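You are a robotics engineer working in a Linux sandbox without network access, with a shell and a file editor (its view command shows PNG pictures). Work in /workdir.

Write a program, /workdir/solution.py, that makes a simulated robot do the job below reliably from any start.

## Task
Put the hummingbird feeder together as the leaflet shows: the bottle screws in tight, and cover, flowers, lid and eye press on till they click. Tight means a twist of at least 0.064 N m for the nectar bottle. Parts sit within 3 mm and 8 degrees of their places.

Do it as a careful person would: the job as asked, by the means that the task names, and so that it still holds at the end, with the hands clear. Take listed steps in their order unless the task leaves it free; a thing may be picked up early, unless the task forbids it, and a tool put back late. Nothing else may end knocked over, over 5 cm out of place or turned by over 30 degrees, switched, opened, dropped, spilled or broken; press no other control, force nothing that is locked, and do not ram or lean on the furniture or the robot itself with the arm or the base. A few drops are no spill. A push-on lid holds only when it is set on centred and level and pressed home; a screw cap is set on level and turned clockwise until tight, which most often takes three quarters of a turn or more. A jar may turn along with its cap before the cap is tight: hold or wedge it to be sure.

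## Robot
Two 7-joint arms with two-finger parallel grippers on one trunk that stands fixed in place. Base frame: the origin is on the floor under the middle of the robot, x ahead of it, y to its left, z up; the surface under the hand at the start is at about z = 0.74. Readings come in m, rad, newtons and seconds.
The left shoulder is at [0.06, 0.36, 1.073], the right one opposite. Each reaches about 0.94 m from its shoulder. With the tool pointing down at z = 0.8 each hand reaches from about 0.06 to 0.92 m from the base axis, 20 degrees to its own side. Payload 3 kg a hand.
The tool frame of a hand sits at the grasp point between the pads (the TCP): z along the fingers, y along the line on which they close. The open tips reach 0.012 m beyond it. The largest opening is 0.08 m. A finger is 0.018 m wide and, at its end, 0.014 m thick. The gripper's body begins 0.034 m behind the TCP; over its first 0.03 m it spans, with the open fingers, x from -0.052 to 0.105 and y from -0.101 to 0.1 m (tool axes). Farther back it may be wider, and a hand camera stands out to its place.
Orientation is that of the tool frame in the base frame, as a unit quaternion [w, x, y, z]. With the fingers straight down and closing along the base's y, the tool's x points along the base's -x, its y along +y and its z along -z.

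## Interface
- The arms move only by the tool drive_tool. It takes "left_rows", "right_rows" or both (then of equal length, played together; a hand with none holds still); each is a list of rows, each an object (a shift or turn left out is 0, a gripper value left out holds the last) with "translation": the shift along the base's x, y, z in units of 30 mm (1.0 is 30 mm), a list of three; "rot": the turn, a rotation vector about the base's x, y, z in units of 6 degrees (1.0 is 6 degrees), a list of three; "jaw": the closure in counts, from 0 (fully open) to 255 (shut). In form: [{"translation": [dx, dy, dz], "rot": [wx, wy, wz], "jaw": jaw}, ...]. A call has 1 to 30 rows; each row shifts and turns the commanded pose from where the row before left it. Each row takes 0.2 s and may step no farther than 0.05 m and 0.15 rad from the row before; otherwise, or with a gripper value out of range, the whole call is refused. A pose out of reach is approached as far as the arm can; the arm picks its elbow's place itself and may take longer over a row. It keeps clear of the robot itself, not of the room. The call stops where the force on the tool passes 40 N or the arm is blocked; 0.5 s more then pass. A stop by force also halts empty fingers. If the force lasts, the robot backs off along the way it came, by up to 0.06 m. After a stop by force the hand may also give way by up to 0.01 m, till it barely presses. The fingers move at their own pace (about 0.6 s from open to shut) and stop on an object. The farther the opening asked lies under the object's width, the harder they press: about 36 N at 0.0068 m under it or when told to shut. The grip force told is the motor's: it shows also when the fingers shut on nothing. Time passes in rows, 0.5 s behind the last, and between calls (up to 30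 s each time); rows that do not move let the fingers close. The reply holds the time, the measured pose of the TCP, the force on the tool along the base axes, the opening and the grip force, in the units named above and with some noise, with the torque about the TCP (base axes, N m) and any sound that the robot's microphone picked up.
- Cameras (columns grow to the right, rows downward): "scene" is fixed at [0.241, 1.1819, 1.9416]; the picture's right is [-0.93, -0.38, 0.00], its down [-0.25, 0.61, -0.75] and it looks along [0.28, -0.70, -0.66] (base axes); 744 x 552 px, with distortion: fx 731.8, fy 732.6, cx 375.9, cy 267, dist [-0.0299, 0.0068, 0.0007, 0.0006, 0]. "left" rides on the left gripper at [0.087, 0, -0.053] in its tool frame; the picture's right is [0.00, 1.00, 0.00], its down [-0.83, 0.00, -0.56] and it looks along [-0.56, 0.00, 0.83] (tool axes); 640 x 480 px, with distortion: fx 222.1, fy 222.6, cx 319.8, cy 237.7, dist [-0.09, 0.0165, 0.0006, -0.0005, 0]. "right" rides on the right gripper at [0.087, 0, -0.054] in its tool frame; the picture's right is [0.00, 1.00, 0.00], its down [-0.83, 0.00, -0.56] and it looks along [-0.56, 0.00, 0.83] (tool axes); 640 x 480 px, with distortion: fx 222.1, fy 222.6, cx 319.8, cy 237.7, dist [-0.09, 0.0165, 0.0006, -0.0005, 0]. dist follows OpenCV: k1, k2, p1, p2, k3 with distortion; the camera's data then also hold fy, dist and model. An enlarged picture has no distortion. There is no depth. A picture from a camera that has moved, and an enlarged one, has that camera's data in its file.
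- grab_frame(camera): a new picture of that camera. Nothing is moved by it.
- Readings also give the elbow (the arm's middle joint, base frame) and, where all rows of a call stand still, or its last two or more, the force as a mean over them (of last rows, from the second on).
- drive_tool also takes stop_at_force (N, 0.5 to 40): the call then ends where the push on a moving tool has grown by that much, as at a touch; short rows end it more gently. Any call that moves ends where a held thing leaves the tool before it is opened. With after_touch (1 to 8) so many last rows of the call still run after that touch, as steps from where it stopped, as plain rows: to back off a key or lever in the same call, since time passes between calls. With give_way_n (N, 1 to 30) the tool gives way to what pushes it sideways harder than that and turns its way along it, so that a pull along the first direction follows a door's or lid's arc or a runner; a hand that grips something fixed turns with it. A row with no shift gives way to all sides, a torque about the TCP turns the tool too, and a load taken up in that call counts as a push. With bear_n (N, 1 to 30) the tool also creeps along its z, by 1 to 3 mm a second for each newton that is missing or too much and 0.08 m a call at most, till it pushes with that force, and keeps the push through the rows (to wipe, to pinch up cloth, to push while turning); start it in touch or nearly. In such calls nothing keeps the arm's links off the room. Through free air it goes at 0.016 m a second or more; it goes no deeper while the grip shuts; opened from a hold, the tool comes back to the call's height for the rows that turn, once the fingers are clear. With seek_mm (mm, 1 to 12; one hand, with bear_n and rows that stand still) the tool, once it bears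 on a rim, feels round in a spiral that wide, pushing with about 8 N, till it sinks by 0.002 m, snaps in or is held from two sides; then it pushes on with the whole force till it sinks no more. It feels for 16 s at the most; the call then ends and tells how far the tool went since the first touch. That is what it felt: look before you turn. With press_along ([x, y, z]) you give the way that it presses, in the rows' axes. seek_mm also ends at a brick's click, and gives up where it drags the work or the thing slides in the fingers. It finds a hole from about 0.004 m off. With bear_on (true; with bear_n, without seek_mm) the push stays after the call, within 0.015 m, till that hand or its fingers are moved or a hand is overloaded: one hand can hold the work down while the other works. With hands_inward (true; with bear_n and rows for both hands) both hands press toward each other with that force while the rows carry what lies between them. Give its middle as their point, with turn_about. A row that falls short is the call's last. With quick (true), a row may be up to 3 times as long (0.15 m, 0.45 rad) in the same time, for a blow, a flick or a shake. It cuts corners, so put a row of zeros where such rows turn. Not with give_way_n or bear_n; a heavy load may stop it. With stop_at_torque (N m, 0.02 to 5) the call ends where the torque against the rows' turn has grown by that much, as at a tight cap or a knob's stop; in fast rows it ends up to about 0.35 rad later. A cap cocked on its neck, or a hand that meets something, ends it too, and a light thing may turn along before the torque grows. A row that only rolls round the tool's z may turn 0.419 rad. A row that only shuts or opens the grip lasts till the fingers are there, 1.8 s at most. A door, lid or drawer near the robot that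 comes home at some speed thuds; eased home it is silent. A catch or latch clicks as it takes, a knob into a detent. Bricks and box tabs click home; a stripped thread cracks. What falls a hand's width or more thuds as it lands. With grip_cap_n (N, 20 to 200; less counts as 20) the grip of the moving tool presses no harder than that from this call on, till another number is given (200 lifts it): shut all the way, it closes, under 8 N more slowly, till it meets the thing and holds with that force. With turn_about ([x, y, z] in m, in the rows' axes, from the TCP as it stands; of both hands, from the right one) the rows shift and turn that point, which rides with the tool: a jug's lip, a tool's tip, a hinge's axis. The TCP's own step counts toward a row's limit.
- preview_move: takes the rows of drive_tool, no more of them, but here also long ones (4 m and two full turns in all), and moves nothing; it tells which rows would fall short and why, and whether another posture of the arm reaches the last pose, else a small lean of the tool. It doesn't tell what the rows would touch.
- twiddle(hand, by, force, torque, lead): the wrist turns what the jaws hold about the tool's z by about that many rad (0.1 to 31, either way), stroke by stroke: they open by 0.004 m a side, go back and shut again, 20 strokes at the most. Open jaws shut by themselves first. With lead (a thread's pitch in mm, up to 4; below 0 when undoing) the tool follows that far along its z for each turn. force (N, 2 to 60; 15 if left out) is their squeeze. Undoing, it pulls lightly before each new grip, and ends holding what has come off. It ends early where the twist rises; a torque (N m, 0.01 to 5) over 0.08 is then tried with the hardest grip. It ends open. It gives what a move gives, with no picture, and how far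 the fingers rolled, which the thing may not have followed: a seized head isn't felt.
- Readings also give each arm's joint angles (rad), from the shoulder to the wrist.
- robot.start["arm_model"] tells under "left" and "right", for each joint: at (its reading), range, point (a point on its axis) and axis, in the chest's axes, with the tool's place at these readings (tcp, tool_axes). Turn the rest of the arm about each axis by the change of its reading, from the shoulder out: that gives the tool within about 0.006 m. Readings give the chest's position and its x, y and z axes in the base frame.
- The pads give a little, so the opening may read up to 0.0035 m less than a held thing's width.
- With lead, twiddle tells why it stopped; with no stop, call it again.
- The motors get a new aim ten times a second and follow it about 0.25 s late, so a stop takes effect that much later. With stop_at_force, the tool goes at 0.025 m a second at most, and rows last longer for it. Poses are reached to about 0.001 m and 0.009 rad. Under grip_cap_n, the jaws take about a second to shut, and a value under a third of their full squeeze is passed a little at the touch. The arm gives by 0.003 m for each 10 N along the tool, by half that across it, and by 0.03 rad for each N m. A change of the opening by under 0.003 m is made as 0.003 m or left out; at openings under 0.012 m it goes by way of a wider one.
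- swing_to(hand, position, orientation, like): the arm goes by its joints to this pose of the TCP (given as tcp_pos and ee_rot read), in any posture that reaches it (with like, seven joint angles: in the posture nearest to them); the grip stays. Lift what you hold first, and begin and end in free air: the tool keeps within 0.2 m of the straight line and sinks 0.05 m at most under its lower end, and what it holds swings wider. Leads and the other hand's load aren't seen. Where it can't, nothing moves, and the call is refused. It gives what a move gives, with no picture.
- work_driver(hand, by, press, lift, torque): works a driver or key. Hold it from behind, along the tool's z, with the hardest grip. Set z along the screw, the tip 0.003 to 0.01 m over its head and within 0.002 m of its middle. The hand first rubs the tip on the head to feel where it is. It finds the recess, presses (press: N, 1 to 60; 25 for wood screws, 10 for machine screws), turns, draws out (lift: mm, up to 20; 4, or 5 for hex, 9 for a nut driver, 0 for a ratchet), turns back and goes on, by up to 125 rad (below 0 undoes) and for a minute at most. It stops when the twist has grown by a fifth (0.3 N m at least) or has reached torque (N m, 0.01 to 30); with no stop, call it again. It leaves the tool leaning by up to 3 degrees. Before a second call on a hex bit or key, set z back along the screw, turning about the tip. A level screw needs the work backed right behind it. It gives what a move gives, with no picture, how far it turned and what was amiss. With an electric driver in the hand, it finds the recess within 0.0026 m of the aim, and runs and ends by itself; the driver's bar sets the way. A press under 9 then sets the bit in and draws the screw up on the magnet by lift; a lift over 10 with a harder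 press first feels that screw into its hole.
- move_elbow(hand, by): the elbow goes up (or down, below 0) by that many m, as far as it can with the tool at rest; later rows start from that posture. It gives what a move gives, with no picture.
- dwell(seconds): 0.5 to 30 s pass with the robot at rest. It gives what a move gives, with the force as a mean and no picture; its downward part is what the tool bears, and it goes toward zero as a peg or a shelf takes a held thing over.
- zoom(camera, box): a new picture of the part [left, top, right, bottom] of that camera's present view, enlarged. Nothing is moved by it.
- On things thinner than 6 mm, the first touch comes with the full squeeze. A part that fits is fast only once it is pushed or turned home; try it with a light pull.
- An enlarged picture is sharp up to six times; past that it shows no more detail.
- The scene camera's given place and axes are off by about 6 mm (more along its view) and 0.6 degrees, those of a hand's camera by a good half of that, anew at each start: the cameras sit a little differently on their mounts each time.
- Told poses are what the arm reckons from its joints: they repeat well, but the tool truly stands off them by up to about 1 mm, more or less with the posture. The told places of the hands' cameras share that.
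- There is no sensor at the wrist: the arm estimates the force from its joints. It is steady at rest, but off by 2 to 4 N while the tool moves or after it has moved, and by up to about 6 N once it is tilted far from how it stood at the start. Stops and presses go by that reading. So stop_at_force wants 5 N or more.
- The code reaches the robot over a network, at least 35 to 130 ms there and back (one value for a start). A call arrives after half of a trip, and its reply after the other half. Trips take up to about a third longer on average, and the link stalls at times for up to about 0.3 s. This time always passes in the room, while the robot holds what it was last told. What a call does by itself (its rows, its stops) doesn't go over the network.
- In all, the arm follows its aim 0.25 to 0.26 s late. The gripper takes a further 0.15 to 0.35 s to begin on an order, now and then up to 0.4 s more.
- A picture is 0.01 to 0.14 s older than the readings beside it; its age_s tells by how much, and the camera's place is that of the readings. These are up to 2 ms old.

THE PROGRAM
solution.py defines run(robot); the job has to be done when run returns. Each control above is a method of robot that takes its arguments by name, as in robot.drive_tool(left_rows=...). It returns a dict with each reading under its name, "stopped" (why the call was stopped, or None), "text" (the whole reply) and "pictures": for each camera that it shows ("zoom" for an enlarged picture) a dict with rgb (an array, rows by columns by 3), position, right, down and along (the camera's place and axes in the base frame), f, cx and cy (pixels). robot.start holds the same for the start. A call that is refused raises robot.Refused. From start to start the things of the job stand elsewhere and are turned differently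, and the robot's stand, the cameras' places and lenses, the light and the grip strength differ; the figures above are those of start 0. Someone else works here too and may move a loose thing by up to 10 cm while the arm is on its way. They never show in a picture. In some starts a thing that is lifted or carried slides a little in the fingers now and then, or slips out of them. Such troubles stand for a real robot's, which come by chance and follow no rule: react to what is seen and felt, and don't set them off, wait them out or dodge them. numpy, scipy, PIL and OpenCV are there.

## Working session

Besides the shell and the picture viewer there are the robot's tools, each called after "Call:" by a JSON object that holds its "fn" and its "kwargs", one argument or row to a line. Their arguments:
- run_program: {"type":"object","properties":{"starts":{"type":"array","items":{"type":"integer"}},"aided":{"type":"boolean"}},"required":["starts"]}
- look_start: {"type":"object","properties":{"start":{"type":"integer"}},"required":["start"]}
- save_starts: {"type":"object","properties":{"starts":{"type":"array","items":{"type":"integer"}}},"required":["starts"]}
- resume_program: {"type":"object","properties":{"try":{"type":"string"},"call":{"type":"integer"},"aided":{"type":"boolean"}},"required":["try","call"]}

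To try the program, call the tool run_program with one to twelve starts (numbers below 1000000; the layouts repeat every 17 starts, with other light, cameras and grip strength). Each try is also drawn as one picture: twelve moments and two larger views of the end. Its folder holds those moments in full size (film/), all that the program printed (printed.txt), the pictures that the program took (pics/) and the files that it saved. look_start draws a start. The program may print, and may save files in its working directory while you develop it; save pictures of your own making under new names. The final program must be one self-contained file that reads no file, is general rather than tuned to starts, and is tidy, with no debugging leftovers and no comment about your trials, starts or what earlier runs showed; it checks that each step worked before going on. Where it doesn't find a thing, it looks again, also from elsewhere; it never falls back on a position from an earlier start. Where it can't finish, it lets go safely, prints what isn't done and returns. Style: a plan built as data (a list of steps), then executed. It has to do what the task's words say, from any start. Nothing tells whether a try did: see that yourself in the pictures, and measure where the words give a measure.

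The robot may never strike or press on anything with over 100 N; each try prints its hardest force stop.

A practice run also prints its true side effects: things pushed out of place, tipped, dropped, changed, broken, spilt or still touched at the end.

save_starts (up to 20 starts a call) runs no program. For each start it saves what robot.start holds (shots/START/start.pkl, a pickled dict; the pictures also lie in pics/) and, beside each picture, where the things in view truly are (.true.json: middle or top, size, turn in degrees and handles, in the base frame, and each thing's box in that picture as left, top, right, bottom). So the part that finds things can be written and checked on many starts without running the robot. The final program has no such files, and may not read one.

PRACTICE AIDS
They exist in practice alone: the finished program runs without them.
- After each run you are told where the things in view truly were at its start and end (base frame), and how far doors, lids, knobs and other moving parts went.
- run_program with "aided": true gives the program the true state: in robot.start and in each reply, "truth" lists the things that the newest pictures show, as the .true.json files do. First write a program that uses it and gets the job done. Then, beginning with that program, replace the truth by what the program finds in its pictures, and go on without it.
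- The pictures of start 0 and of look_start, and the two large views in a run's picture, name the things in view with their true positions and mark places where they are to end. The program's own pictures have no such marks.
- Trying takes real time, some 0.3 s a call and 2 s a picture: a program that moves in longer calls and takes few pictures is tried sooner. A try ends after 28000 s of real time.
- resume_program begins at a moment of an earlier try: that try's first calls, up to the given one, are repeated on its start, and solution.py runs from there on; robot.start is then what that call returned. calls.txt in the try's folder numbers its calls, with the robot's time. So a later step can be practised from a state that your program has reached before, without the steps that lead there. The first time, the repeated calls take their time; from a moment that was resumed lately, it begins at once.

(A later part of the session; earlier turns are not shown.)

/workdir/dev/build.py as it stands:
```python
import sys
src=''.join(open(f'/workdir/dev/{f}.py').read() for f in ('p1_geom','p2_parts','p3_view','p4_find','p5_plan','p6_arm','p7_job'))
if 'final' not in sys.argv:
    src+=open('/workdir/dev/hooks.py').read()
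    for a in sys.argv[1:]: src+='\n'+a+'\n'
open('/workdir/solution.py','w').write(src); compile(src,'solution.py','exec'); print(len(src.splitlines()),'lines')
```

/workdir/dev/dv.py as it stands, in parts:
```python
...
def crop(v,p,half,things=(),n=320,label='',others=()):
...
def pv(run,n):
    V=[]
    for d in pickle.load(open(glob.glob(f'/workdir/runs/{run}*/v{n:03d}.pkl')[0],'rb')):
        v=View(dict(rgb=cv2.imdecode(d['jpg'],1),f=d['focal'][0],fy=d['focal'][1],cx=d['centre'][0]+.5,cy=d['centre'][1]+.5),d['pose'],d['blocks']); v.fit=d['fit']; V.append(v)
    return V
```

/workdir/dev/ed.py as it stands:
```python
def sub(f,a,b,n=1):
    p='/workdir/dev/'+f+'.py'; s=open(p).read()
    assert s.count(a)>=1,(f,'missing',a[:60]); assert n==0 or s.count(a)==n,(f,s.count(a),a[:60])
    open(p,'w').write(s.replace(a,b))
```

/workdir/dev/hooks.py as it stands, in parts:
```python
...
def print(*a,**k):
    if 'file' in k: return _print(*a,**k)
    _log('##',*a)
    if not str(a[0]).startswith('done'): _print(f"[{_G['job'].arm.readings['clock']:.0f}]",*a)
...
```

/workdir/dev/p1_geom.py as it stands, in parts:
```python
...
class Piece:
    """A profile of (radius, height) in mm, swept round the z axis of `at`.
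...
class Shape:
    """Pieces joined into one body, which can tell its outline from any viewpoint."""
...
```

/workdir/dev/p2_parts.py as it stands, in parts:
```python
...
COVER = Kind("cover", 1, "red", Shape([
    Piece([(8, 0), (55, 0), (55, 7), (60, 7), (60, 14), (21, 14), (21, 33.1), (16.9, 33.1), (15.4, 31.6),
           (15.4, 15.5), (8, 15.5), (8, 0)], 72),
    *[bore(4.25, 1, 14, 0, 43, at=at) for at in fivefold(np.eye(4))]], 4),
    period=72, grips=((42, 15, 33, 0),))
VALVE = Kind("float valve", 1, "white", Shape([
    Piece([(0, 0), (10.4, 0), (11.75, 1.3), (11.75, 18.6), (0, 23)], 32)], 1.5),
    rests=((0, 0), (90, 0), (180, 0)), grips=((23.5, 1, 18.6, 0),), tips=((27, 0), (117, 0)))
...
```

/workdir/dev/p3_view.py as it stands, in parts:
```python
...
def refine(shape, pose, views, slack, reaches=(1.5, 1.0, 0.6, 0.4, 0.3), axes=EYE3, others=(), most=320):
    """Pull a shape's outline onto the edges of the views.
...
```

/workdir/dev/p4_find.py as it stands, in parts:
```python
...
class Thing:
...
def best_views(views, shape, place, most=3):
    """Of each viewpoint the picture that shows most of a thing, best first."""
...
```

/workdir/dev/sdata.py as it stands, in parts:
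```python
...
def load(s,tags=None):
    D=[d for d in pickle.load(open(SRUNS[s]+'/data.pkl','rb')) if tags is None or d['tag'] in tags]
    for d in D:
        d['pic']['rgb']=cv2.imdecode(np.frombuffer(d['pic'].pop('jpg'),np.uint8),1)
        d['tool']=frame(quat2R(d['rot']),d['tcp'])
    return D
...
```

```bash
cd /workdir/dev; cat > h2.py <<'E'
exec(open('dv.py').read())
ims=[]
for s,n,c in ((53,903,(0.657,0.184,0.775)),(54,903,(.707,.024,.775)),(57,903,(.666,.248,.774)),(60,904,(.787,.355,.773)),(62,904,(.697,.031,.775)),(63,904,(.7,-.25,.775))):
    V=pv(f'029_start{s}',n)
    for v in best_views(V,COVER.shape,np.array(c),2): ims.append(crop(v,c,0.13,n=380,label=str(s)))
cv2.imwrite('/tmp/a.png',np.vstack([np.hstack(ims[i:i+4]) for i in range(0,12,4)])[...,::-1])
E
python h2.py; cd ..; ./lg 029_start63 270 400 170 | grep -v "n=[0-9][0-9]"; ./lg 029_start60 150 420 170 | grep -v "n=[0-9][0-9]" | cut -c1-140| head -40; grep -h "force on the tool" runs/029_start57/log.txt | tail -3; grep -h -c SWING runs/029*/log.txt
```

```text
[ 276.1]    #19 locate cover n=1 sup=0.80 d=(0.1 0.2 0.2) at=(0.6317 0.2397 0.7571) tilt=0.3 yaw=28
[ 282.3]    feel short=1.2 (1.0 -0.6 0.3) F (-1.0 2.1 -1.4)
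[ 284.9]    hold (-15.6 -0.0 28.7) gap 0.0414
[ 287.5]    DEV DROP cover (0.676 0.041 0.844)
[ 288.6] ## setback: the cover slipped out of the fingers
[ 291.8] survey
[ 330.1]   found [('leafle', '(1.022 0.166)', 0, 0.97), ('basin', '(0.754 -0.307)', 0, 0.81), ('float ', '(0.754 -0.307)', 0, 0.95), ('cover', '(0.755 -0.307)', 3, 0.47),
[ 368.8]    feel short=0.4 (-0.1 -0.3 0.2) F (-0.9 0.3 -1.1)
[ 383.1]    push -1N/0@2.9 -1N/0@0.7 -2N/0@97.7 -2N/0@95.5 -2N/0@93.2 -2N/1@89.9 -2N/1@87.8 -2N/0@85.6 -2N/0@82.7 -2N/0@80.4 -1N/0@77.5 -1N/1@75.6 -1N/0@72.1 -1N/0@70.2 -
[ 383.9] ## setback: the cover did not click
[ 386.9] survey
[ 154.2]    #7 locate float valve n=1 sup=0.88 d=(-0.8 0.0 0.6) at=(0.7488 0.3190 0.7521) tilt=90.9 yaw=-7
[ 159.2]    feel short=0.9 (0.6 0.4 -0.6) F (0.5 -0.5 0.0)
[ 162.1]    hold (-12.2 0.0 13.3) gap 0.0219
[ 169.5]    ! drive_tool left the force on the tool changed by as much as w heard None p (0.7098 0.0316 0.7639) F (1.2 0.7 -1.6) gap 0.0217
[ 169.5]    feel short=1.8 (-0.1 -0.5 1.8) F (1.2 0.7 -1.6)
[ 174.5]    #9 locate float valve n=1 sup=0.95 d=(-0.2 -2.5 0.3) at=(0.7097 0.0219 0.7550) tilt=27.8 yaw=-80
[ 174.5] take float valve at (0.710 0.022 0.755) tilt 28 left score 8.8 tilts (10 -18) w=0.0235 goal (0.726 0.425 0.745) 0
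[ 184.6]    #11 locate float valve n=1 sup=0.87 d=(-0.2 0.4 0.7) at=(0.7094 0.0224 0.7557) tilt=27.3 yaw=-78
[ 190.6]    feel short=0.5 (0.0 0.5 -0.0) F (1.8 -0.7 0.3)
[ 191.6]    hold (9.7 -0.0 23.8) gap 0.0219
[ 195.8]    #13 held sup=0.88 d=(0.9 -0.0 0.6) rot=(0.0 -1.8 -0.3)
[ 199.2]    settle left (-0.5 0.9 0.1) 0.48
[ 200.8]    ! drive_tool left the force on the tool changed by as much as w heard None p (0.7276 0.4222 0.7747) F (1.3 -1.2 -1.1) gap 0.0217
[ 202.5]    ! drive_tool left the force on the tool changed by as much as w heard None p (0.7274 0.4228 0.7747) F (1.2 -0.9 -1.0) gap 0.0217
[ 202.5]    feel short=4.2 (0.9 0.3 4.1) F (1.2 -0.9 -1.0)
[ 203.3]    #15 held sup=0.85 d=(-0.0 -0.2 -0.0) rot=(0.1 -0.6 -0.1)
[ 208.2]    ! drive_tool left the force on the tool changed by as much as w heard None p (0.7276 0.4209 0.7747) F (2.8 0.0 -0.6) gap 0.0217
[ 209.8]    ! drive_tool left the force on the tool changed by as much as w heard None p (0.7278 0.4210 0.7747) F (1.8 -0.4 -1.5) gap 0.0217
[ 209.8]    feel short=5.0 (0.2 0.2 5.0) F (1.8 -0.4 -1.5)
[ 210.7]    #17 held sup=0.88 d=(-0.1 -0.0 -0.0) rot=(-0.1 -0.2 -0.1)
[ 215.6]    ! drive_tool left the force on the tool changed by as much as w heard None p (0.7274 0.4194 0.7745) F (0.7 0.2 -1.5) gap 0.0217
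[ 217.3]    ! drive_tool left the force on the tool changed by as much as w heard None p (0.7281 0.4195 0.7747) F (0.8 0.1 -1.1) gap 0.0217
[ 217.3]    feel short=4.4 (0.5 -0.3 4.4) F (0.8 0.1 -1.1)
[ 218.2]    #19 held sup=0.87 d=(-0.0 -0.0 -0.1) rot=(0.1 -0.1 -0.2)
[ 221.9]    ! drive_tool left the force on the tool changed by as much as w heard None p (0.7295 0.4179 0.7778) F (1.2 -1.1 -0.7) gap 0.0217
[ 223.3]    ! drive_tool left the force on the tool changed by as much as w heard None p (0.7294 0.4180 0.7776) F (1.4 0.6 0.2) gap 0.0217
[ 223.3]    feel short=7.5 (0.9 -0.5 7.4) F (1.4 0.6 0.2)
[ 224.2]    #21 held sup=0.86 d=(0.0 0.0 -0.0) rot=(0.1 -0.0 -0.2)
[ 229.2]    ! drive_tool left the force on the tool changed by as much as w heard None p (0.7292 0.4192 0.7745) F (2.7 0.3 -0.2) gap 0.0217
[ 230.7]    ! drive_tool left the force on the tool changed by as much as w heard None p (0.7286 0.4182 0.7745) F (2.3 -1.5 -1.1) gap 0.0217
[ 230.7]    feel short=4.5 (-0.2 -0.3 4.5) F (2.3 -1.5 -1.1)
[ 236.7]    feel short=1.6 (-0.1 0.0 1.6) F (0.0 -0.3 3.0)
[ 242.1] ## setback: the float valve does not go in
[ 245.0] survey
[ 279.7]   found [('leafle', '(0.997 0.138)', 0, 0.74), ('basin', '(0.729 0.419)', 0, 0.76), ('cover', '(0.847 0.299)', 1, 0.77), ('long b',
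[ 279.7] take float valve at (0.709 0.021 0.751) tilt 0 left score 9.5 tilts (9 9) w=0.0235 goal (0.729 0.419 0.744) 0
[ 301.2]    #23 locate float valve n=1 sup=0.38 d=(0.2 -0.4 0.4) at=(0.7097 0.0207 0.7518) tilt=0.3 yaw=4
[ 301.2]    hold None gap 0.0795
[ 301.2] take float valve at (0.710 0.023 0.752) tilt 90 left score 9.2 tilts (-18 45) w=0.0235 goal (0.705 0.025 0.745) 27
[ 312.1]    #25 locate float valve n=1 sup=0.45 d=(1.1 -2.8 0.0) at=(0.7091 0.0202 0.7518) tilt=89.9 yaw=-6
[ 160.8]    ! drive_tool left the force on the tool passed its limit at 40  heard None p (0.5960 0.2182 0.7680) F (1.8 -0.7 -0.2) gap 0.0218
0
0
0
0
0
0Traceback (most recent call last):
  File "/workdir/dev/h2.py", line 6, in <module>
    cv2.imwrite('/tmp/a.png',np.vstack([np.hstack(ims[i:i+4]) for i in range(0,12,4)])[...,::-1])
                             ~~~~~~~~~^^^^^^^^^^^^^^^^^^^^^^^^^^^^^^^^^^^^^^^^^^^^^^^^
    return _nx.concatenate(arrs, 0, dtype=dtype, casting=casting)
           ~~~~~~~~~~~~~~~^^^^^^^^^^^^^^^^^^^^^^^^^^^^^^^^^^^^^^^
ValueError: all the input array dimensions except for the concatenation axis must match exactly, but along dimension 1, the array at index 0 has size 1520 and the array at index 2 has size 1140
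```

View /tmp/a.png

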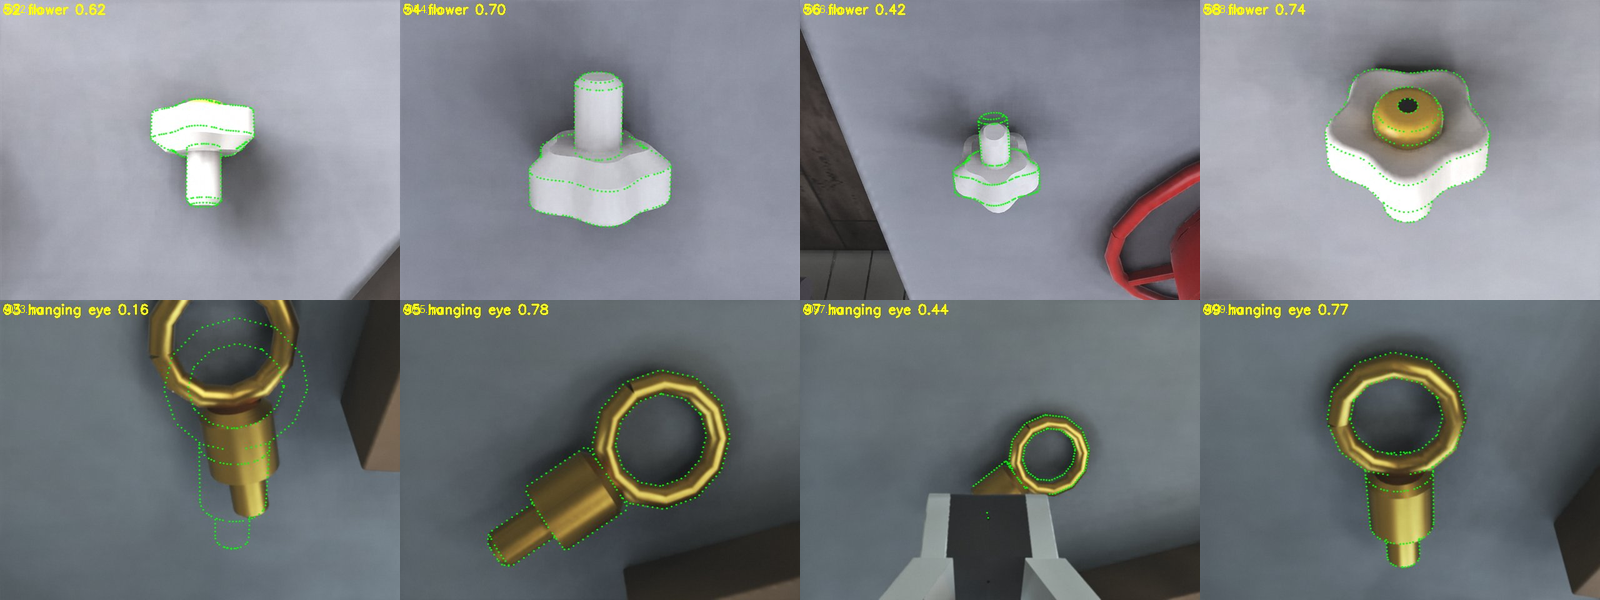

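```bash
cd /workdir/dev; cat >> dv.py <<'E'
def sheet(ims,cols,f='/tmp/a.png'):
    ims=ims+[ims[0]*0]*(-len(ims)%cols)
    cv2.imwrite(f,np.vstack([np.hstack(ims[i:i+cols]) for i in range(0,len(ims),cols)])[...,::-1])
E
cat > h2.py <<'E'
exec(open('dv.py').read())
ims=[]
for s,n,c in ((53,903,(0.657,0.184,0.775)),(54,903,(.707,.024,.775)),(57,903,(.666,.248,.774)),(60,904,(.787,.355,.773)),(62,904,(.697,.031,.775)),(63,904,(.68,0.0,.775))):
    V=pv(f'029_start{s}',n)
    for v in best_views(V,COVER.shape,np.array(c),1): ims.append(crop(v,c,0.13,n=380,label=str(s)))
for n in (9,23): ims.append(cv2.resize(cv2.imread(f'/workdir/runs/029_start60/o{n:03d}.jpg')[...,::-1],(380,380)))
sheet(ims,4)
E
python h2.py; cd ..; ./lg 029_start57 130 175 170 | grep -v "n=[0-9][0-9]"
```

```text
[ 145.4]    #7 locate float valve n=1 sup=0.96 d=(-1.5 -0.9 0.1) at=(0.5778 0.2609 0.7555) tilt=0.3 yaw=3
[ 151.0]    feel short=0.9 (-0.9 -0.1 -0.2) F (2.1 -0.8 -0.2)
[ 153.9]    hold (3.1 -0.0 24.8) gap 0.0218
[ 155.9]    #9 held sup=0.92 d=(0.1 -0.2 -0.3) rot=(-0.1 0.8 -0.1)
[ 160.8]    ! drive_tool left the force on the tool passed its limit at 40  heard None p (0.5960 0.2182 0.7680) F (1.8 -0.7 -0.2) gap 0.0218
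[ 160.8]    feel short=0.2 (-0.2 0.1 0.0) F (1.8 -0.7 -0.2)
[ 165.8]    #12 locate float valve n=1 sup=0.96 d=(-0.3 -0.1 0.1) at=(0.5915 0.2230 0.7556) tilt=0.4 yaw=-77
[ 165.8] ## done: set the float valve into the basin's ring
[ 165.8] take cover at (0.845 0.311 0.757) tilt 0 left score 9.9 tilts (18 18) w=0.042 goal (0.592 0.223 0.759) 0
[ 171.0]    #13 locate cover n=1 sup=0.78 d=(-1.1 -1.6 -0.1) at=(0.8438 0.3095 0.7566) tilt=0.1 yaw=38
```

View /tmp/a.png

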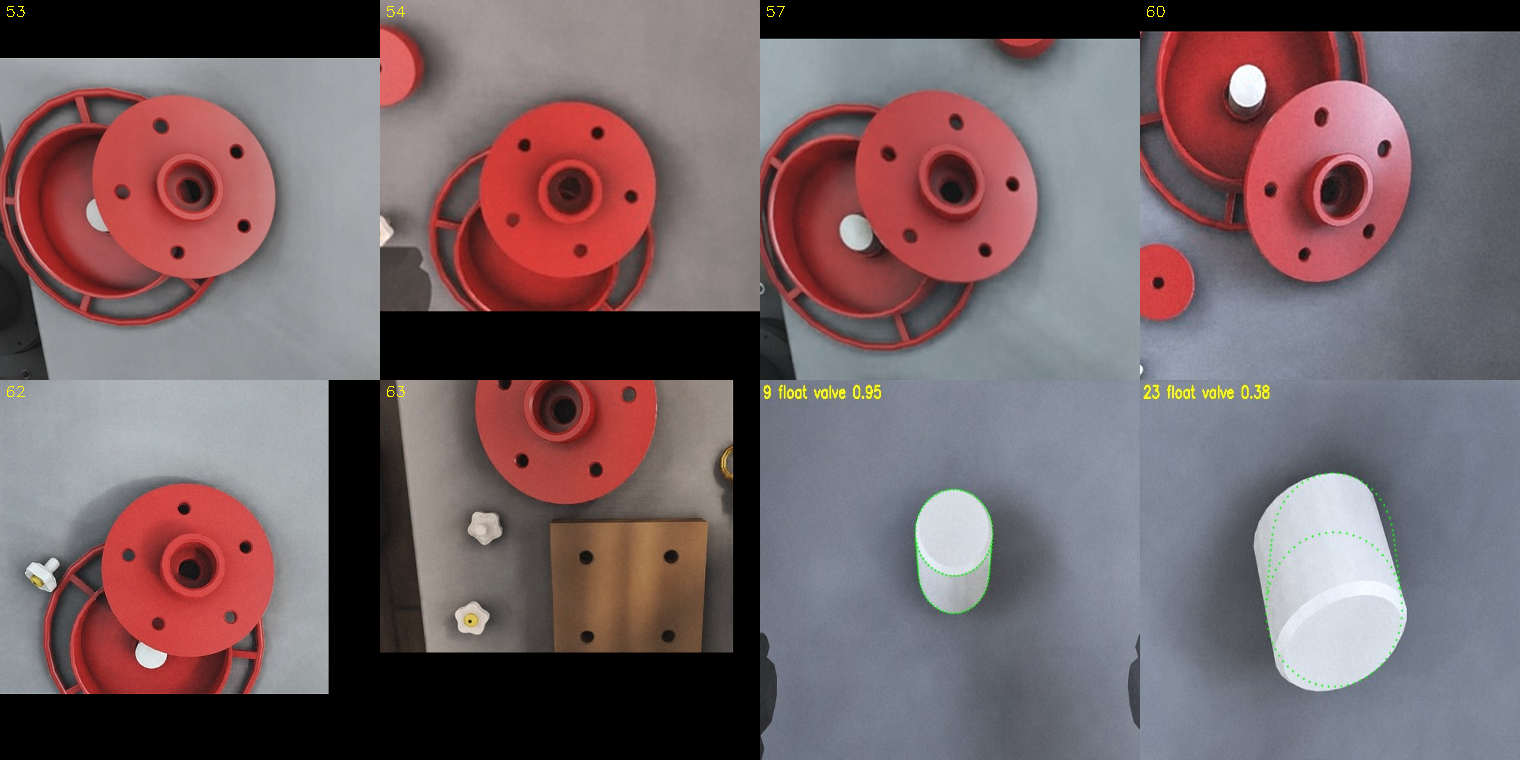

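```bash
cd /workdir/dev; python - <<'E'
import json,glob
for t in json.load(open(glob.glob('/workdir/shots/0/pics/*scene.true.json')[0])): print({k:v for k,v in t.items() if k not in('box',)})
E
cat > h3.py <<'E'
exec(open('dv.py').read())
ims=[]
for run,n in (('025_start48',9),('025_start48',13),('025_start48',17),('029_start60',7),('029_start60',11),('029_start60',13),('029_start60',25),('029_start57',7)):
    v=pv(run,n)[0]; th=Thing(VALVE,v.fit)
    ims.append(crop(v,th.middle,0.02,[th],n=400,label=f'{run[-2:]} {n}'))
sheet(ims,4)
E
python h3.py
```

```text
Traceback (most recent call last):
  File "<stdin>", line 2, in <module>
AttributeError: 'str' object has no attribute 'items'
```

View /tmp/a.png

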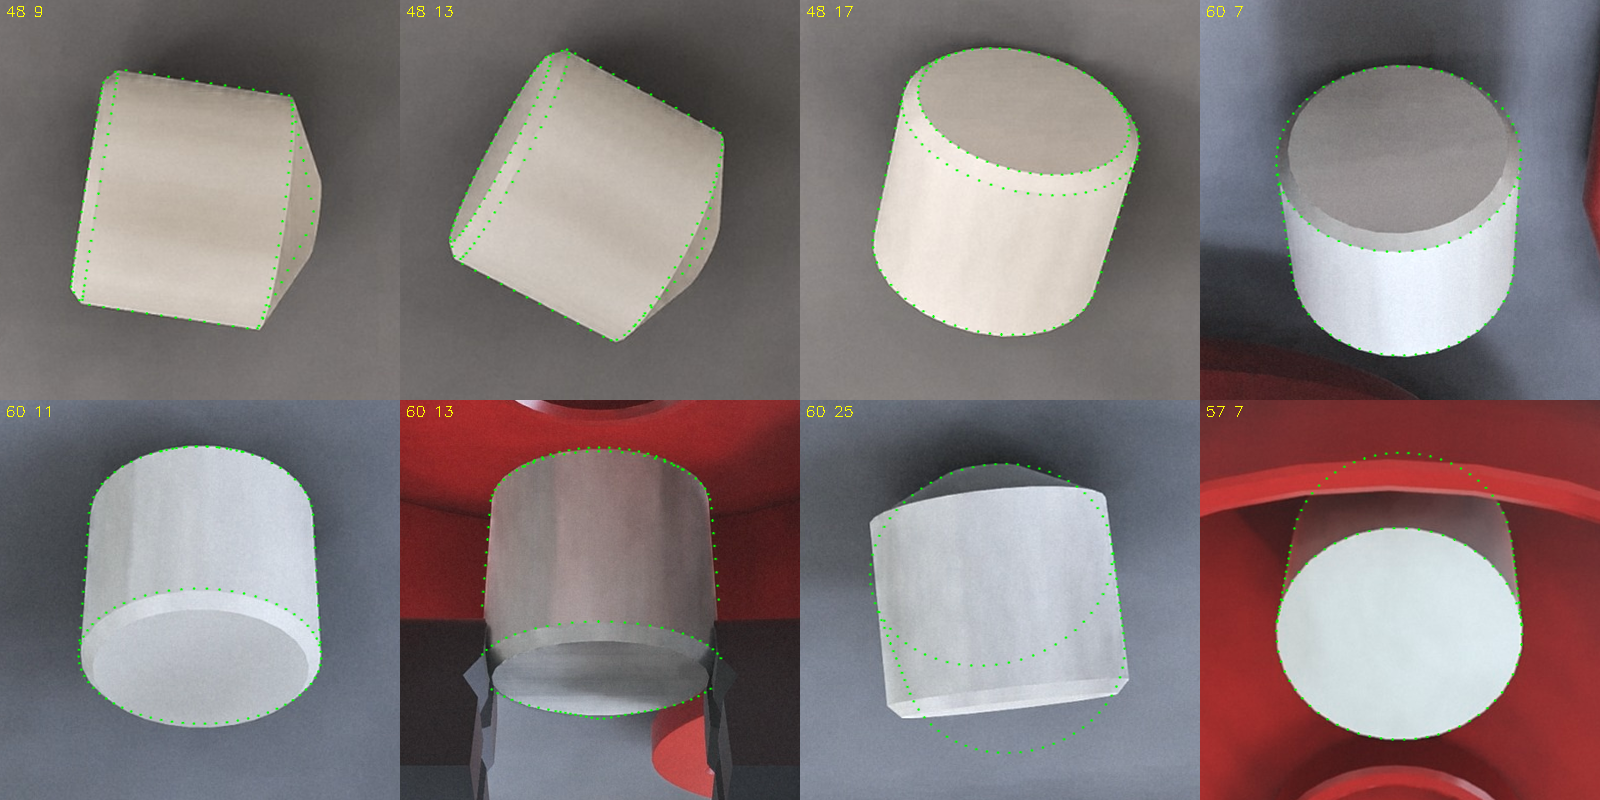

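```bash
cd /workdir/dev; cat > h4.py <<'E'
exec(open('dv.py').read())
from scipy.optimize import minimize
Vs=[pv(r,n)[0] for r,n in (('025_start48',9),('025_start48',13),('025_start48',15),('025_start48',17))]
def cost(p):
    rb,hb,r,hw,rt,ht=p
    sh=Shape([Piece([(0,0),(rb,0),(r,hb),(r,hw),(rt,ht),(0,ht)],32)],1.5)
    return -np.mean([refine(sh,v.fit,[v],(3,3,.3,1,1,3),(1,.6,.3,.2)).support for v in Vs])
p=np.array([10.4,1.3,11.75,18.6,3.6,23]); best=cost(p); print(best)
for it in range(3):
    for i in range(6):
        for d in (.3,-.3,.15,-.15):
            q=p.copy(); q[i]+=d*(3 if i==4 else 1); c=cost(q)
            if c<best-1e-3: p,best=q,c
    print(p,best)
E
python h4.py; python - <<'E'
import json,glob
d=json.load(open(glob.glob('/workdir/shots/0/pics/*scene.true.json')[0]))
for t in (d if isinstance(d,list) else [x for v in d.values() if isinstance(v,list) for x in v]):
    if isinstance(t,dict) and 'valve' in t.get('name',''): print(t)
E
```

```text
-0.8561745338998957
[10.4   1.   11.75 18.9   3.6  23.  ] -0.8875760108601389
[10.4   1.   11.75 18.9   3.6  23.  ] -0.8875760108601389
[10.4   1.   11.75 18.9   3.6  23.  ] -0.8875760108601389
{'name': 'float valve', 'centre': [0.874, 0.33, 0.751], 'size': [0.023, 0.023, 0.023], 'yaw': -119.0, 'tilt': 0, 'foot_top_z': [0.74, 0.763], 'box': [244, 354, 255, 367]}
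```

```bash
cd /workdir/dev; wc -l p*.py hooks.py build.py ed.py; cat p1_geom.py p2_parts.py
```

```text
  226 p1_geom.py
  129 p2_parts.py
  206 p3_view.py
  282 p4_find.py
  272 p5_plan.py
  186 p6_arm.py
  562 p7_job.py
  105 hooks.py
    6 build.py
    4 ed.py
 1978 total
import contextlib
import functools
import itertools
from dataclasses import dataclass, replace

import cv2
import numpy as np
from scipy.spatial import KDTree
from scipy.spatial.transform import Rotation

MM = 0.001
DEG = np.pi / 180
UP = np.array([0.0, 0.0, 1.0])
EYE3 = np.eye(3)
DOWN = np.diag([-1.0, 1.0, -1.0])  # fingers down, closing along y, camera towards the robot
SIDES = ("left", "right")
TABLE = 0.74


class Setback(Exception):
    """A step did not work out; looking again and trying anew may help."""


# ---------------------------------------------------------------- geometry

def turn(vector):
    """Rotation matrices from rotation vectors."""
    vector = np.asarray(vector, float)
    return Rotation.from_rotvec(vector.reshape(-1, 3)).as_matrix().reshape(vector.shape + (3,))


def about(axis, angle):
    return turn(np.multiply.outer(angle, np.asarray(axis, float)))


def frame(rotation=EYE3, place=(0.0, 0.0, 0.0)):
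    """4 x 4 poses; both arguments may be stacks."""
    rotation, place = np.asarray(rotation, float), np.asarray(place, float)
    pose = np.zeros(np.broadcast_shapes(rotation.shape[:-2], place.shape[:-1]) + (4, 4))
    pose[..., :3, :3], pose[..., :3, 3], pose[..., 3, 3] = rotation, place, 1.0
    return pose


def shifted(pose, shift):
    return frame(pose[..., :3, :3], pose[..., :3, 3] + shift)


def inverse(pose):
    return np.linalg.inv(pose)


def apply(pose, points):
    return points @ np.swapaxes(pose[..., :3, :3], -1, -2) + pose[..., None, :3, 3]


def spot(pose, point):
    return pose[..., :3, :3] @ np.asarray(point, float) + pose[..., :3, 3]


def norm(vectors):
    return np.linalg.norm(vectors, axis=-1)


def unit(vectors):
    return vectors / (norm(vectors)[..., None] + 1e-12)


def dot(a, b):
    return np.sum(a * b, axis=-1)


def angle_between(a, b):
    return np.arctan2(norm(np.cross(a, b)), dot(a, b))


def wrap(angle, period=2 * np.pi):
    return (angle + period / 2) % period - period / 2


def heading(vector):
    return np.arctan2(vector[..., 1], vector[..., 0])


def level(angle):
    """Horizontal unit vectors."""
    return np.stack([np.cos(angle), np.sin(angle), np.zeros_like(angle)], -1)


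def swing(a, b):
    """The shortest rotation vector that takes direction a to direction b."""
    return unit(np.cross(a, b)) * angle_between(a, b)[..., None]


def grid(*axes):
    return np.stack(np.meshgrid(*axes, indexing="ij"), -1).reshape(-1, len(axes))


def thinned(points, spacing):
    """One of the points from each cube of this size."""
    return points[np.unique(np.floor(points / spacing).astype(int) @ [1, 2 ** 12, 2 ** 24], return_index=True)[1]]


# ---------------------------------------------------------------- shapes

class Piece:
    """A profile of (radius, height) in mm, swept round the z axis of `at`.

    The profile runs with the material on its left. `lobes` gives it five petals, `marks`
    are profile points that always show as a ring; a `hole` is cut from the pieces before it
    and shows only its marks.
    """

    CELL = 0.1

    def __init__(self, profile, sides=48, at=np.eye(4), lobes=0.0, marks=(), hole=False):
        profile = np.array(profile, float)
        self.sides, self.lobes, self.hole, self.into = sides, lobes, hole, inverse(at)
        angles = np.arange(sides) * 2 * np.pi / sides
        rim = level(angles) * (1 + lobes * np.cos(5 * angles))[:, None]
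        corner = apply(at, (profile[:, :1, None] * rim + profile[:, 1:, None] * UP) * MM)
        self.corner, beside = corner, np.roll(corner, -1, 1)
        normal = unit(np.cross(beside[1:] - corner[:-1], corner[1:] - beside[:-1]) / MM ** 2)
        closed = np.allclose(profile[0], profile[-1])
        below = np.concatenate([normal[-1:] if closed else normal[:1], normal[:-1]])
        marked = np.isin(np.arange(len(normal)), marks).repeat(sides)
        self.start = np.concatenate([corner[:-1], corner[:-1]]).reshape(-1, 3)
        self.end = np.concatenate([beside[:-1], corner[1:]]).reshape(-1, 3)
        self.faces = np.stack([np.concatenate([normal, normal]).reshape(-1, 3),
                               np.concatenate([below, np.roll(normal, 1, 1)]).reshape(-1, 3)], 1)
        self.crease = dot(self.faces[:, 0], self.faces[:, 1]) < np.cos(38 * DEG)
        self.crease[:len(marked)] |= marked
        if hole:
            self.start, self.end, self.faces, self.crease = (
                edges[:len(marked)][marked] for edges in (self.start, self.end, self.faces, self.crease))
        self.floor = profile[:, 1].min() - 1
        cells = np.round((profile - [0, self.floor]) / self.CELL).astype(np.int32)
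        self.section = np.zeros(cells.max(0)[::-1] + 10, np.uint8)
        cv2.fillPoly(self.section, [cells], 1)
        self.section = (cv2.dilate if hole else cv2.erode)(self.section, np.ones((5, 5)))

    def skin(self):
        """Points all over the surface, no more than 1.5 mm apart."""
        patches = []
        for low, high in zip(self.corner, self.corner[1:]):
            rows = int(norm(high - low).max() / (1.5 * MM)) + 2
            columns = int(max(norm(ring - np.roll(ring, 1, 0)).max() for ring in (low, high)) / (1.5 * MM)) + 2
            rings = np.linspace(low, high, rows)
            patches.append(np.linspace(rings, np.roll(rings, 1, 1), columns).reshape(-1, 3))
        return np.concatenate(patches)

    def holds(self, points):
        local = apply(self.into, points) / MM
        radius = np.hypot(local[..., 0], local[..., 1])
        if self.lobes:
            radius /= 1 + self.lobes * np.cos(5 * heading(local))
        elif self.sides < 30:
            half = np.pi / self.sides
            radius *= np.cos(heading(local) % (2 * half) - half) / np.cos(half)
        rows, columns = self.section.shape
        row = np.clip((local[..., 2] - self.floor) / self.CELL, 0, rows - 1).astype(int)
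        return self.section[row, np.minimum(radius / self.CELL, columns - 1).astype(int)] > 0


class Shape:
    """Pieces joined into one body, which can tell its outline from any viewpoint."""

    def __init__(self, pieces, step, clear=False):
        self.pieces, self.clear = pieces, clear
        start, end, faces, crease = (np.concatenate([getattr(piece, name) for piece in pieces])
                                     for name in ("start", "end", "faces", "crease"))
        length = norm(end - start)
        count = np.ceil(length / (step * MM) - 1e-3).astype(int)
        self.edge = np.repeat(np.arange(len(count)), count)
        self.share = (np.arange(len(self.edge)) - (np.cumsum(count) - count)[self.edge] + 0.5) / count[self.edge]
        self.points = start[self.edge] + self.share[:, None] * (end - start)[self.edge]
        self.tangents = unit(end - start)[self.edge]
        self.lengths = (length / np.maximum(count, 1))[self.edge]
        self.faces, self.crease = faces[self.edge], crease[self.edge]
        low, high = self.points.min(0), self.points.max(0)
        self.middle, self.top = np.array([0, 0, (low[2] + high[2]) / 2]), high[2]
        self.radius = norm(self.points - self.middle).max()
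        self.skin = thinned(np.concatenate([piece.skin() for piece in pieces if not piece.hole]), 1.2 * MM)

    def holds(self, points):
        inside = np.zeros(points.shape[:-1], bool)
        for piece in self.pieces:
            inside = inside & ~piece.holds(points) if piece.hole else inside | piece.holds(points)
        return inside

    def hides(self, points, eye):
        """Which points are hidden from the eye by this body (all in the body's frame)."""
        hidden = np.zeros(len(points), bool)
        ray = unit(eye - points)
        nearest = dot(self.middle - points, ray)
        half = self.radius ** 2 - norm(points + ray * nearest[:, None] - self.middle) ** 2
        near = np.flatnonzero((half > 0) & (nearest > -self.radius))
        if len(near) and not self.clear:
            enter = np.maximum(nearest[near] - np.sqrt(half[near]), 0.4 * MM)
            leave = np.maximum(nearest[near] + np.sqrt(half[near]), enter)
            depth = enter[:, None] + (leave - enter)[:, None] * np.linspace(0, 1, 40) ** 1.6
            hidden[near] = self.holds(points[near, None] + ray[near, None] * depth[..., None]).any(1)
        return hidden

    def outline(self, eye, most):
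        """Indices of up to `most` evenly spread points on the edges that show, and which are silhouette."""
        ray = unit(eye - self.points)
        facing = np.einsum("nij,nj->ni", self.faces, ray) > 0
        silhouette = facing[:, 0] != facing[:, 1]
        index = np.flatnonzero(silhouette | (self.crease & (facing[:, 0] | self.clear)))
        run = np.cumsum(self.lengths[index] * norm(np.cross(self.tangents[index], ray[index])))
        index = index[np.unique(np.searchsorted(run, (np.arange(most) + 0.5) / most * run[-1]))]
        index = index[~self.hides(self.points[index], eye)]
        return index, silhouette[index]


def torus(radius, tube, sides, at):
    angles = np.linspace(0, 2 * np.pi, 13)
    return Piece(np.stack([radius + tube * np.cos(angles), tube * np.sin(angles)], 1), sides, at)


def box(x, y, z, at=np.eye(4)):
    """A block between the given (low, high) bounds in mm."""
    stretch = np.diag([(x[1] - x[0]) / 10, (y[1] - y[0]) / 10, 1.0]) @ about(UP, 45 * DEG)
    side = 10 / np.sqrt(2)
    return Piece([(0, z[0]), (side, z[0]), (side, z[1]), (0, z[1])], 4,
                 at @ frame(stretch, np.array([np.mean(x), np.mean(y), 0]) * MM))


def unhidden(points, eye, shapes):
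    """Which points none of the (shape, pose) hides from the eye."""
    seen = np.ones(len(points), bool)
    for shape, pose in shapes:
        into = inverse(pose)
        seen[seen] = ~shape.hides(apply(into, points[seen]), spot(into, eye))
    return seen


class Group:
    """Several (shape, pose) that are seen as one, with the interface of a Shape."""

    def __init__(self, members):
        first = members[0][0]
        self.members, self.middle, self.radius, self.clear = members, first.middle, first.radius, first.clear
        self.points = np.concatenate([apply(pose, shape.points) for shape, pose in members])
        self.tangents = np.concatenate([shape.tangents @ pose[:3, :3].T for shape, pose in members])

    def outline(self, eye, most):
        indices, silhouettes, start = [], [], 0
        for number, (shape, pose) in enumerate(self.members):
            index, silhouette = shape.outline(spot(inverse(pose), eye), int(most * shape.radius / self.radius))
            seen = unhidden(self.points[start + index], eye, self.members[:number] + self.members[number + 1:])
            indices.append(start + index[seen])
            silhouettes.append(silhouette[seen])
            start += len(shape.points)
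        return np.concatenate(indices), np.concatenate(silhouettes)


class Wire:
    """Straight edges that always show, with the interface of a Shape."""

    clear = False

    def __init__(self, edges, middle):
        share = np.linspace(0.12, 0.88, 9)[:, None]
        self.points = (edges[:, :1] + share * (edges[:, 1:] - edges[:, :1])).reshape(-1, 3)
        self.tangents, self.middle = unit(edges[:, 1] - edges[:, 0]).repeat(len(share), 0), middle

    def outline(self, eye, most):
        return np.arange(len(self.points)), np.ones(len(self.points), bool)


def open_hand_edges():
    """The edges of the wide open hand that its own camera sees, in the tool frame."""
    finger = np.reshape([
        (7.4, 40.1, 10.9, 7.4, 48.8, 11.1), (8.9, 49.5, 7.6, 9.2, 49.5, -7.5),
        (8.6, 48.1, -5.8, -8.7, 48.1, -5.8), (-8.3, 47.3, -5.6, -7.6, 39.0, -5.7),
        (-8.8, 40.3, -6.8, -8.7, 40.1, 0.5), (9.1, 54.3, 8.2, 9.3, 54.4, -7.8),
        (9.4, 55.6, -6.0, 10.8, 65.2, -22.4), (10.8, 65.3, -22.9, 10.9, 65.2, -32.4),
        (-9.0, 48.4, -6.4, -9.9, 56.4, -20.3), (10.1, 52.2, -23.0, -7.3, 52.6, -22.8),
        (9.2, 48.3, -6.2, 10.7, 58.6, -24.1)], (-1, 2, 3))
    body = [[(15.05, y, -34.4), (15.05, y + 30, -34.4)] for y in (-45, -15, 15)]
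    return np.concatenate([finger, finger * [1, -1, 1], body]) * MM


# ---------------------------------------------------------------- the things of the job

def fivefold(pose):
    return [frame(about(UP, k * 72 * DEG)) @ pose for k in range(5)]


def solid(*profile, **options):
    """A piece whose profile begins and ends on its axis."""
    return Piece([(0, profile[0][1]), *profile, (0, profile[-1][1])], **options)


def bore(radius, chamfer, top, bottom, x=0, y=0, at=np.eye(4)):
    return Piece([(radius + chamfer, top), (radius, top - chamfer), (radius, bottom), (0, bottom), (0, top)], 20,
                 at @ frame(place=(x * MM, y * MM, 0)), marks=(0, 1), hole=True)


@dataclass(eq=False)
class Kind:
    """What is known of one kind of thing; its z axis points up in the finished feeder.

    `rests` are the (tilt, spin) in degrees in which it can lie, `period` is the turn about its axis
    after which it looks the same (0 if it is round) and `grips` are (width, low, high, off axis) in mm
    of the straight walls that the fingers may take.
    """
    name: str
    count: int
    colour: str
    shape: Shape
    rests: tuple = ((0, 0),)
    period: int = 0
    grips: tuple = ()
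    tips: tuple = ()


BASIN = Kind("basin", 1, "red", Shape([
    solid((59, 0), (59.8, 1), (59.8, 27.6), (57.1, 27.6), (57.1, 4.6), (15.1, 4.6), (15.1, 10), (12.7, 10),
          (12.7, 4.6), sides=72),
    torus(84.4, 2.65, 20, frame(place=(0, 0, 4 * MM))),
    *[box((59, 84), (-2.4, 2.4), (3.2, 7.2), at) for at in fivefold(np.eye(4))]], 4),
    period=72, grips=((3, 14, 27.6, 58.5),))
COVER = Kind("cover", 1, "red", Shape([
    Piece([(8, 0), (55, 0), (55, 7), (60, 7), (60, 14), (21, 14), (21, 33.1), (16.9, 33.1), (15.4, 31.6),
           (15.4, 15.5), (8, 15.5), (8, 0)], 72),
    *[bore(4.25, 1, 14, 0, 43, at=at) for at in fivefold(np.eye(4))]], 4),
    period=72, grips=((42, 15, 33, 0),))
VALVE = Kind("float valve", 1, "white", Shape([
    Piece([(0, 0), (10.4, 0), (11.75, 1.3), (11.75, 18.6), (0, 23)], 32)], 1.5),
    rests=((0, 0), (90, 0), (180, 0)), grips=((23.5, 1, 18.6, 0),), tips=((27, 0), (117, 0)))
FLOWER = Kind("flower", 5, "white", Shape([
    solid((3, 0), (4, 1), (4, 13.2), sides=24),
    solid((8.4, 13.1), (11.28, 15), (11.28, 21.1), sides=60, lobes=0.11),
    solid((5.2, 21.1), (5.2, 22), (4.6, 23.4), (3.2, 24), (1.5, 24), sides=24, marks=(5,))], 1),
    rests=((0, 0), (53, 36), (90, 36), (180, 0)), period=72, grips=((23, 14.8, 21.1, 0), (8, 0, 13, 0)),
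    tips=((104, 36),))
BOTTLE = Kind("bottle", 1, "clear", Shape([
    solid((14.7, 0), (14.7, 15), (21, 15), (26, 27.5), (26, 115.5), (23, 115.5), marks=(6,))], 3, clear=True),
    rests=((0, 0), (90, 0), (180, 0)), grips=((52, 28, 115.5, 0), (29.4, 0, 15, 0)))
LID = Kind("lid", 1, "red", Shape([
    solid((22, 0), (22, 7.5), (26.8, 7.5), (26.8, 22.2), (5.2, 22.2), (4.3, 21.3), (4.3, 8), sides=64)], 2),
    rests=((0, 0), (90, 0), (180, 0)), grips=((53.6, 7.5, 22.2, 0),), tips=((98, 0), (36, 0)))
EYE = Kind("hanging eye", 1, "gold", Shape([
    solid((2.8, 0), (4, 1.2), (4, 12), (7.5, 12), (7.5, 26.8), sides=32),
    torus(12, 2.4, 12, frame(about((0, 1, 0), 90 * DEG), (0, 0, 40.1 * MM)))], 1.2),
    rests=((100.5, 0),), period=180, grips=((15, 12, 26.8, 0),))
LONG_BOARD = Kind("long board", 1, "wood", Shape([
    box((-85, 85), (-55, 55), (0, 22)),
    *[bore(4.5, 0.5, 22, 8, x, y) for x in (-60, 0, 60) for y in (-28, 28)]], 5), period=180)
SQUARE_BOARD = Kind("square board", 1, "wood", Shape([
    box((-45, 45), (-45, 45), (0, 22)), bore(15.5, 0.5, 22, 4)], 4), period=90)
LEAFLET = Kind("leaflet", 1, "paper", Shape([
    box((0, 4), (-210, 210), (0, 325), frame(about((0, 1, 0), 36 * DEG), (0, 0, 2 * MM)))], 8), period=360)
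```

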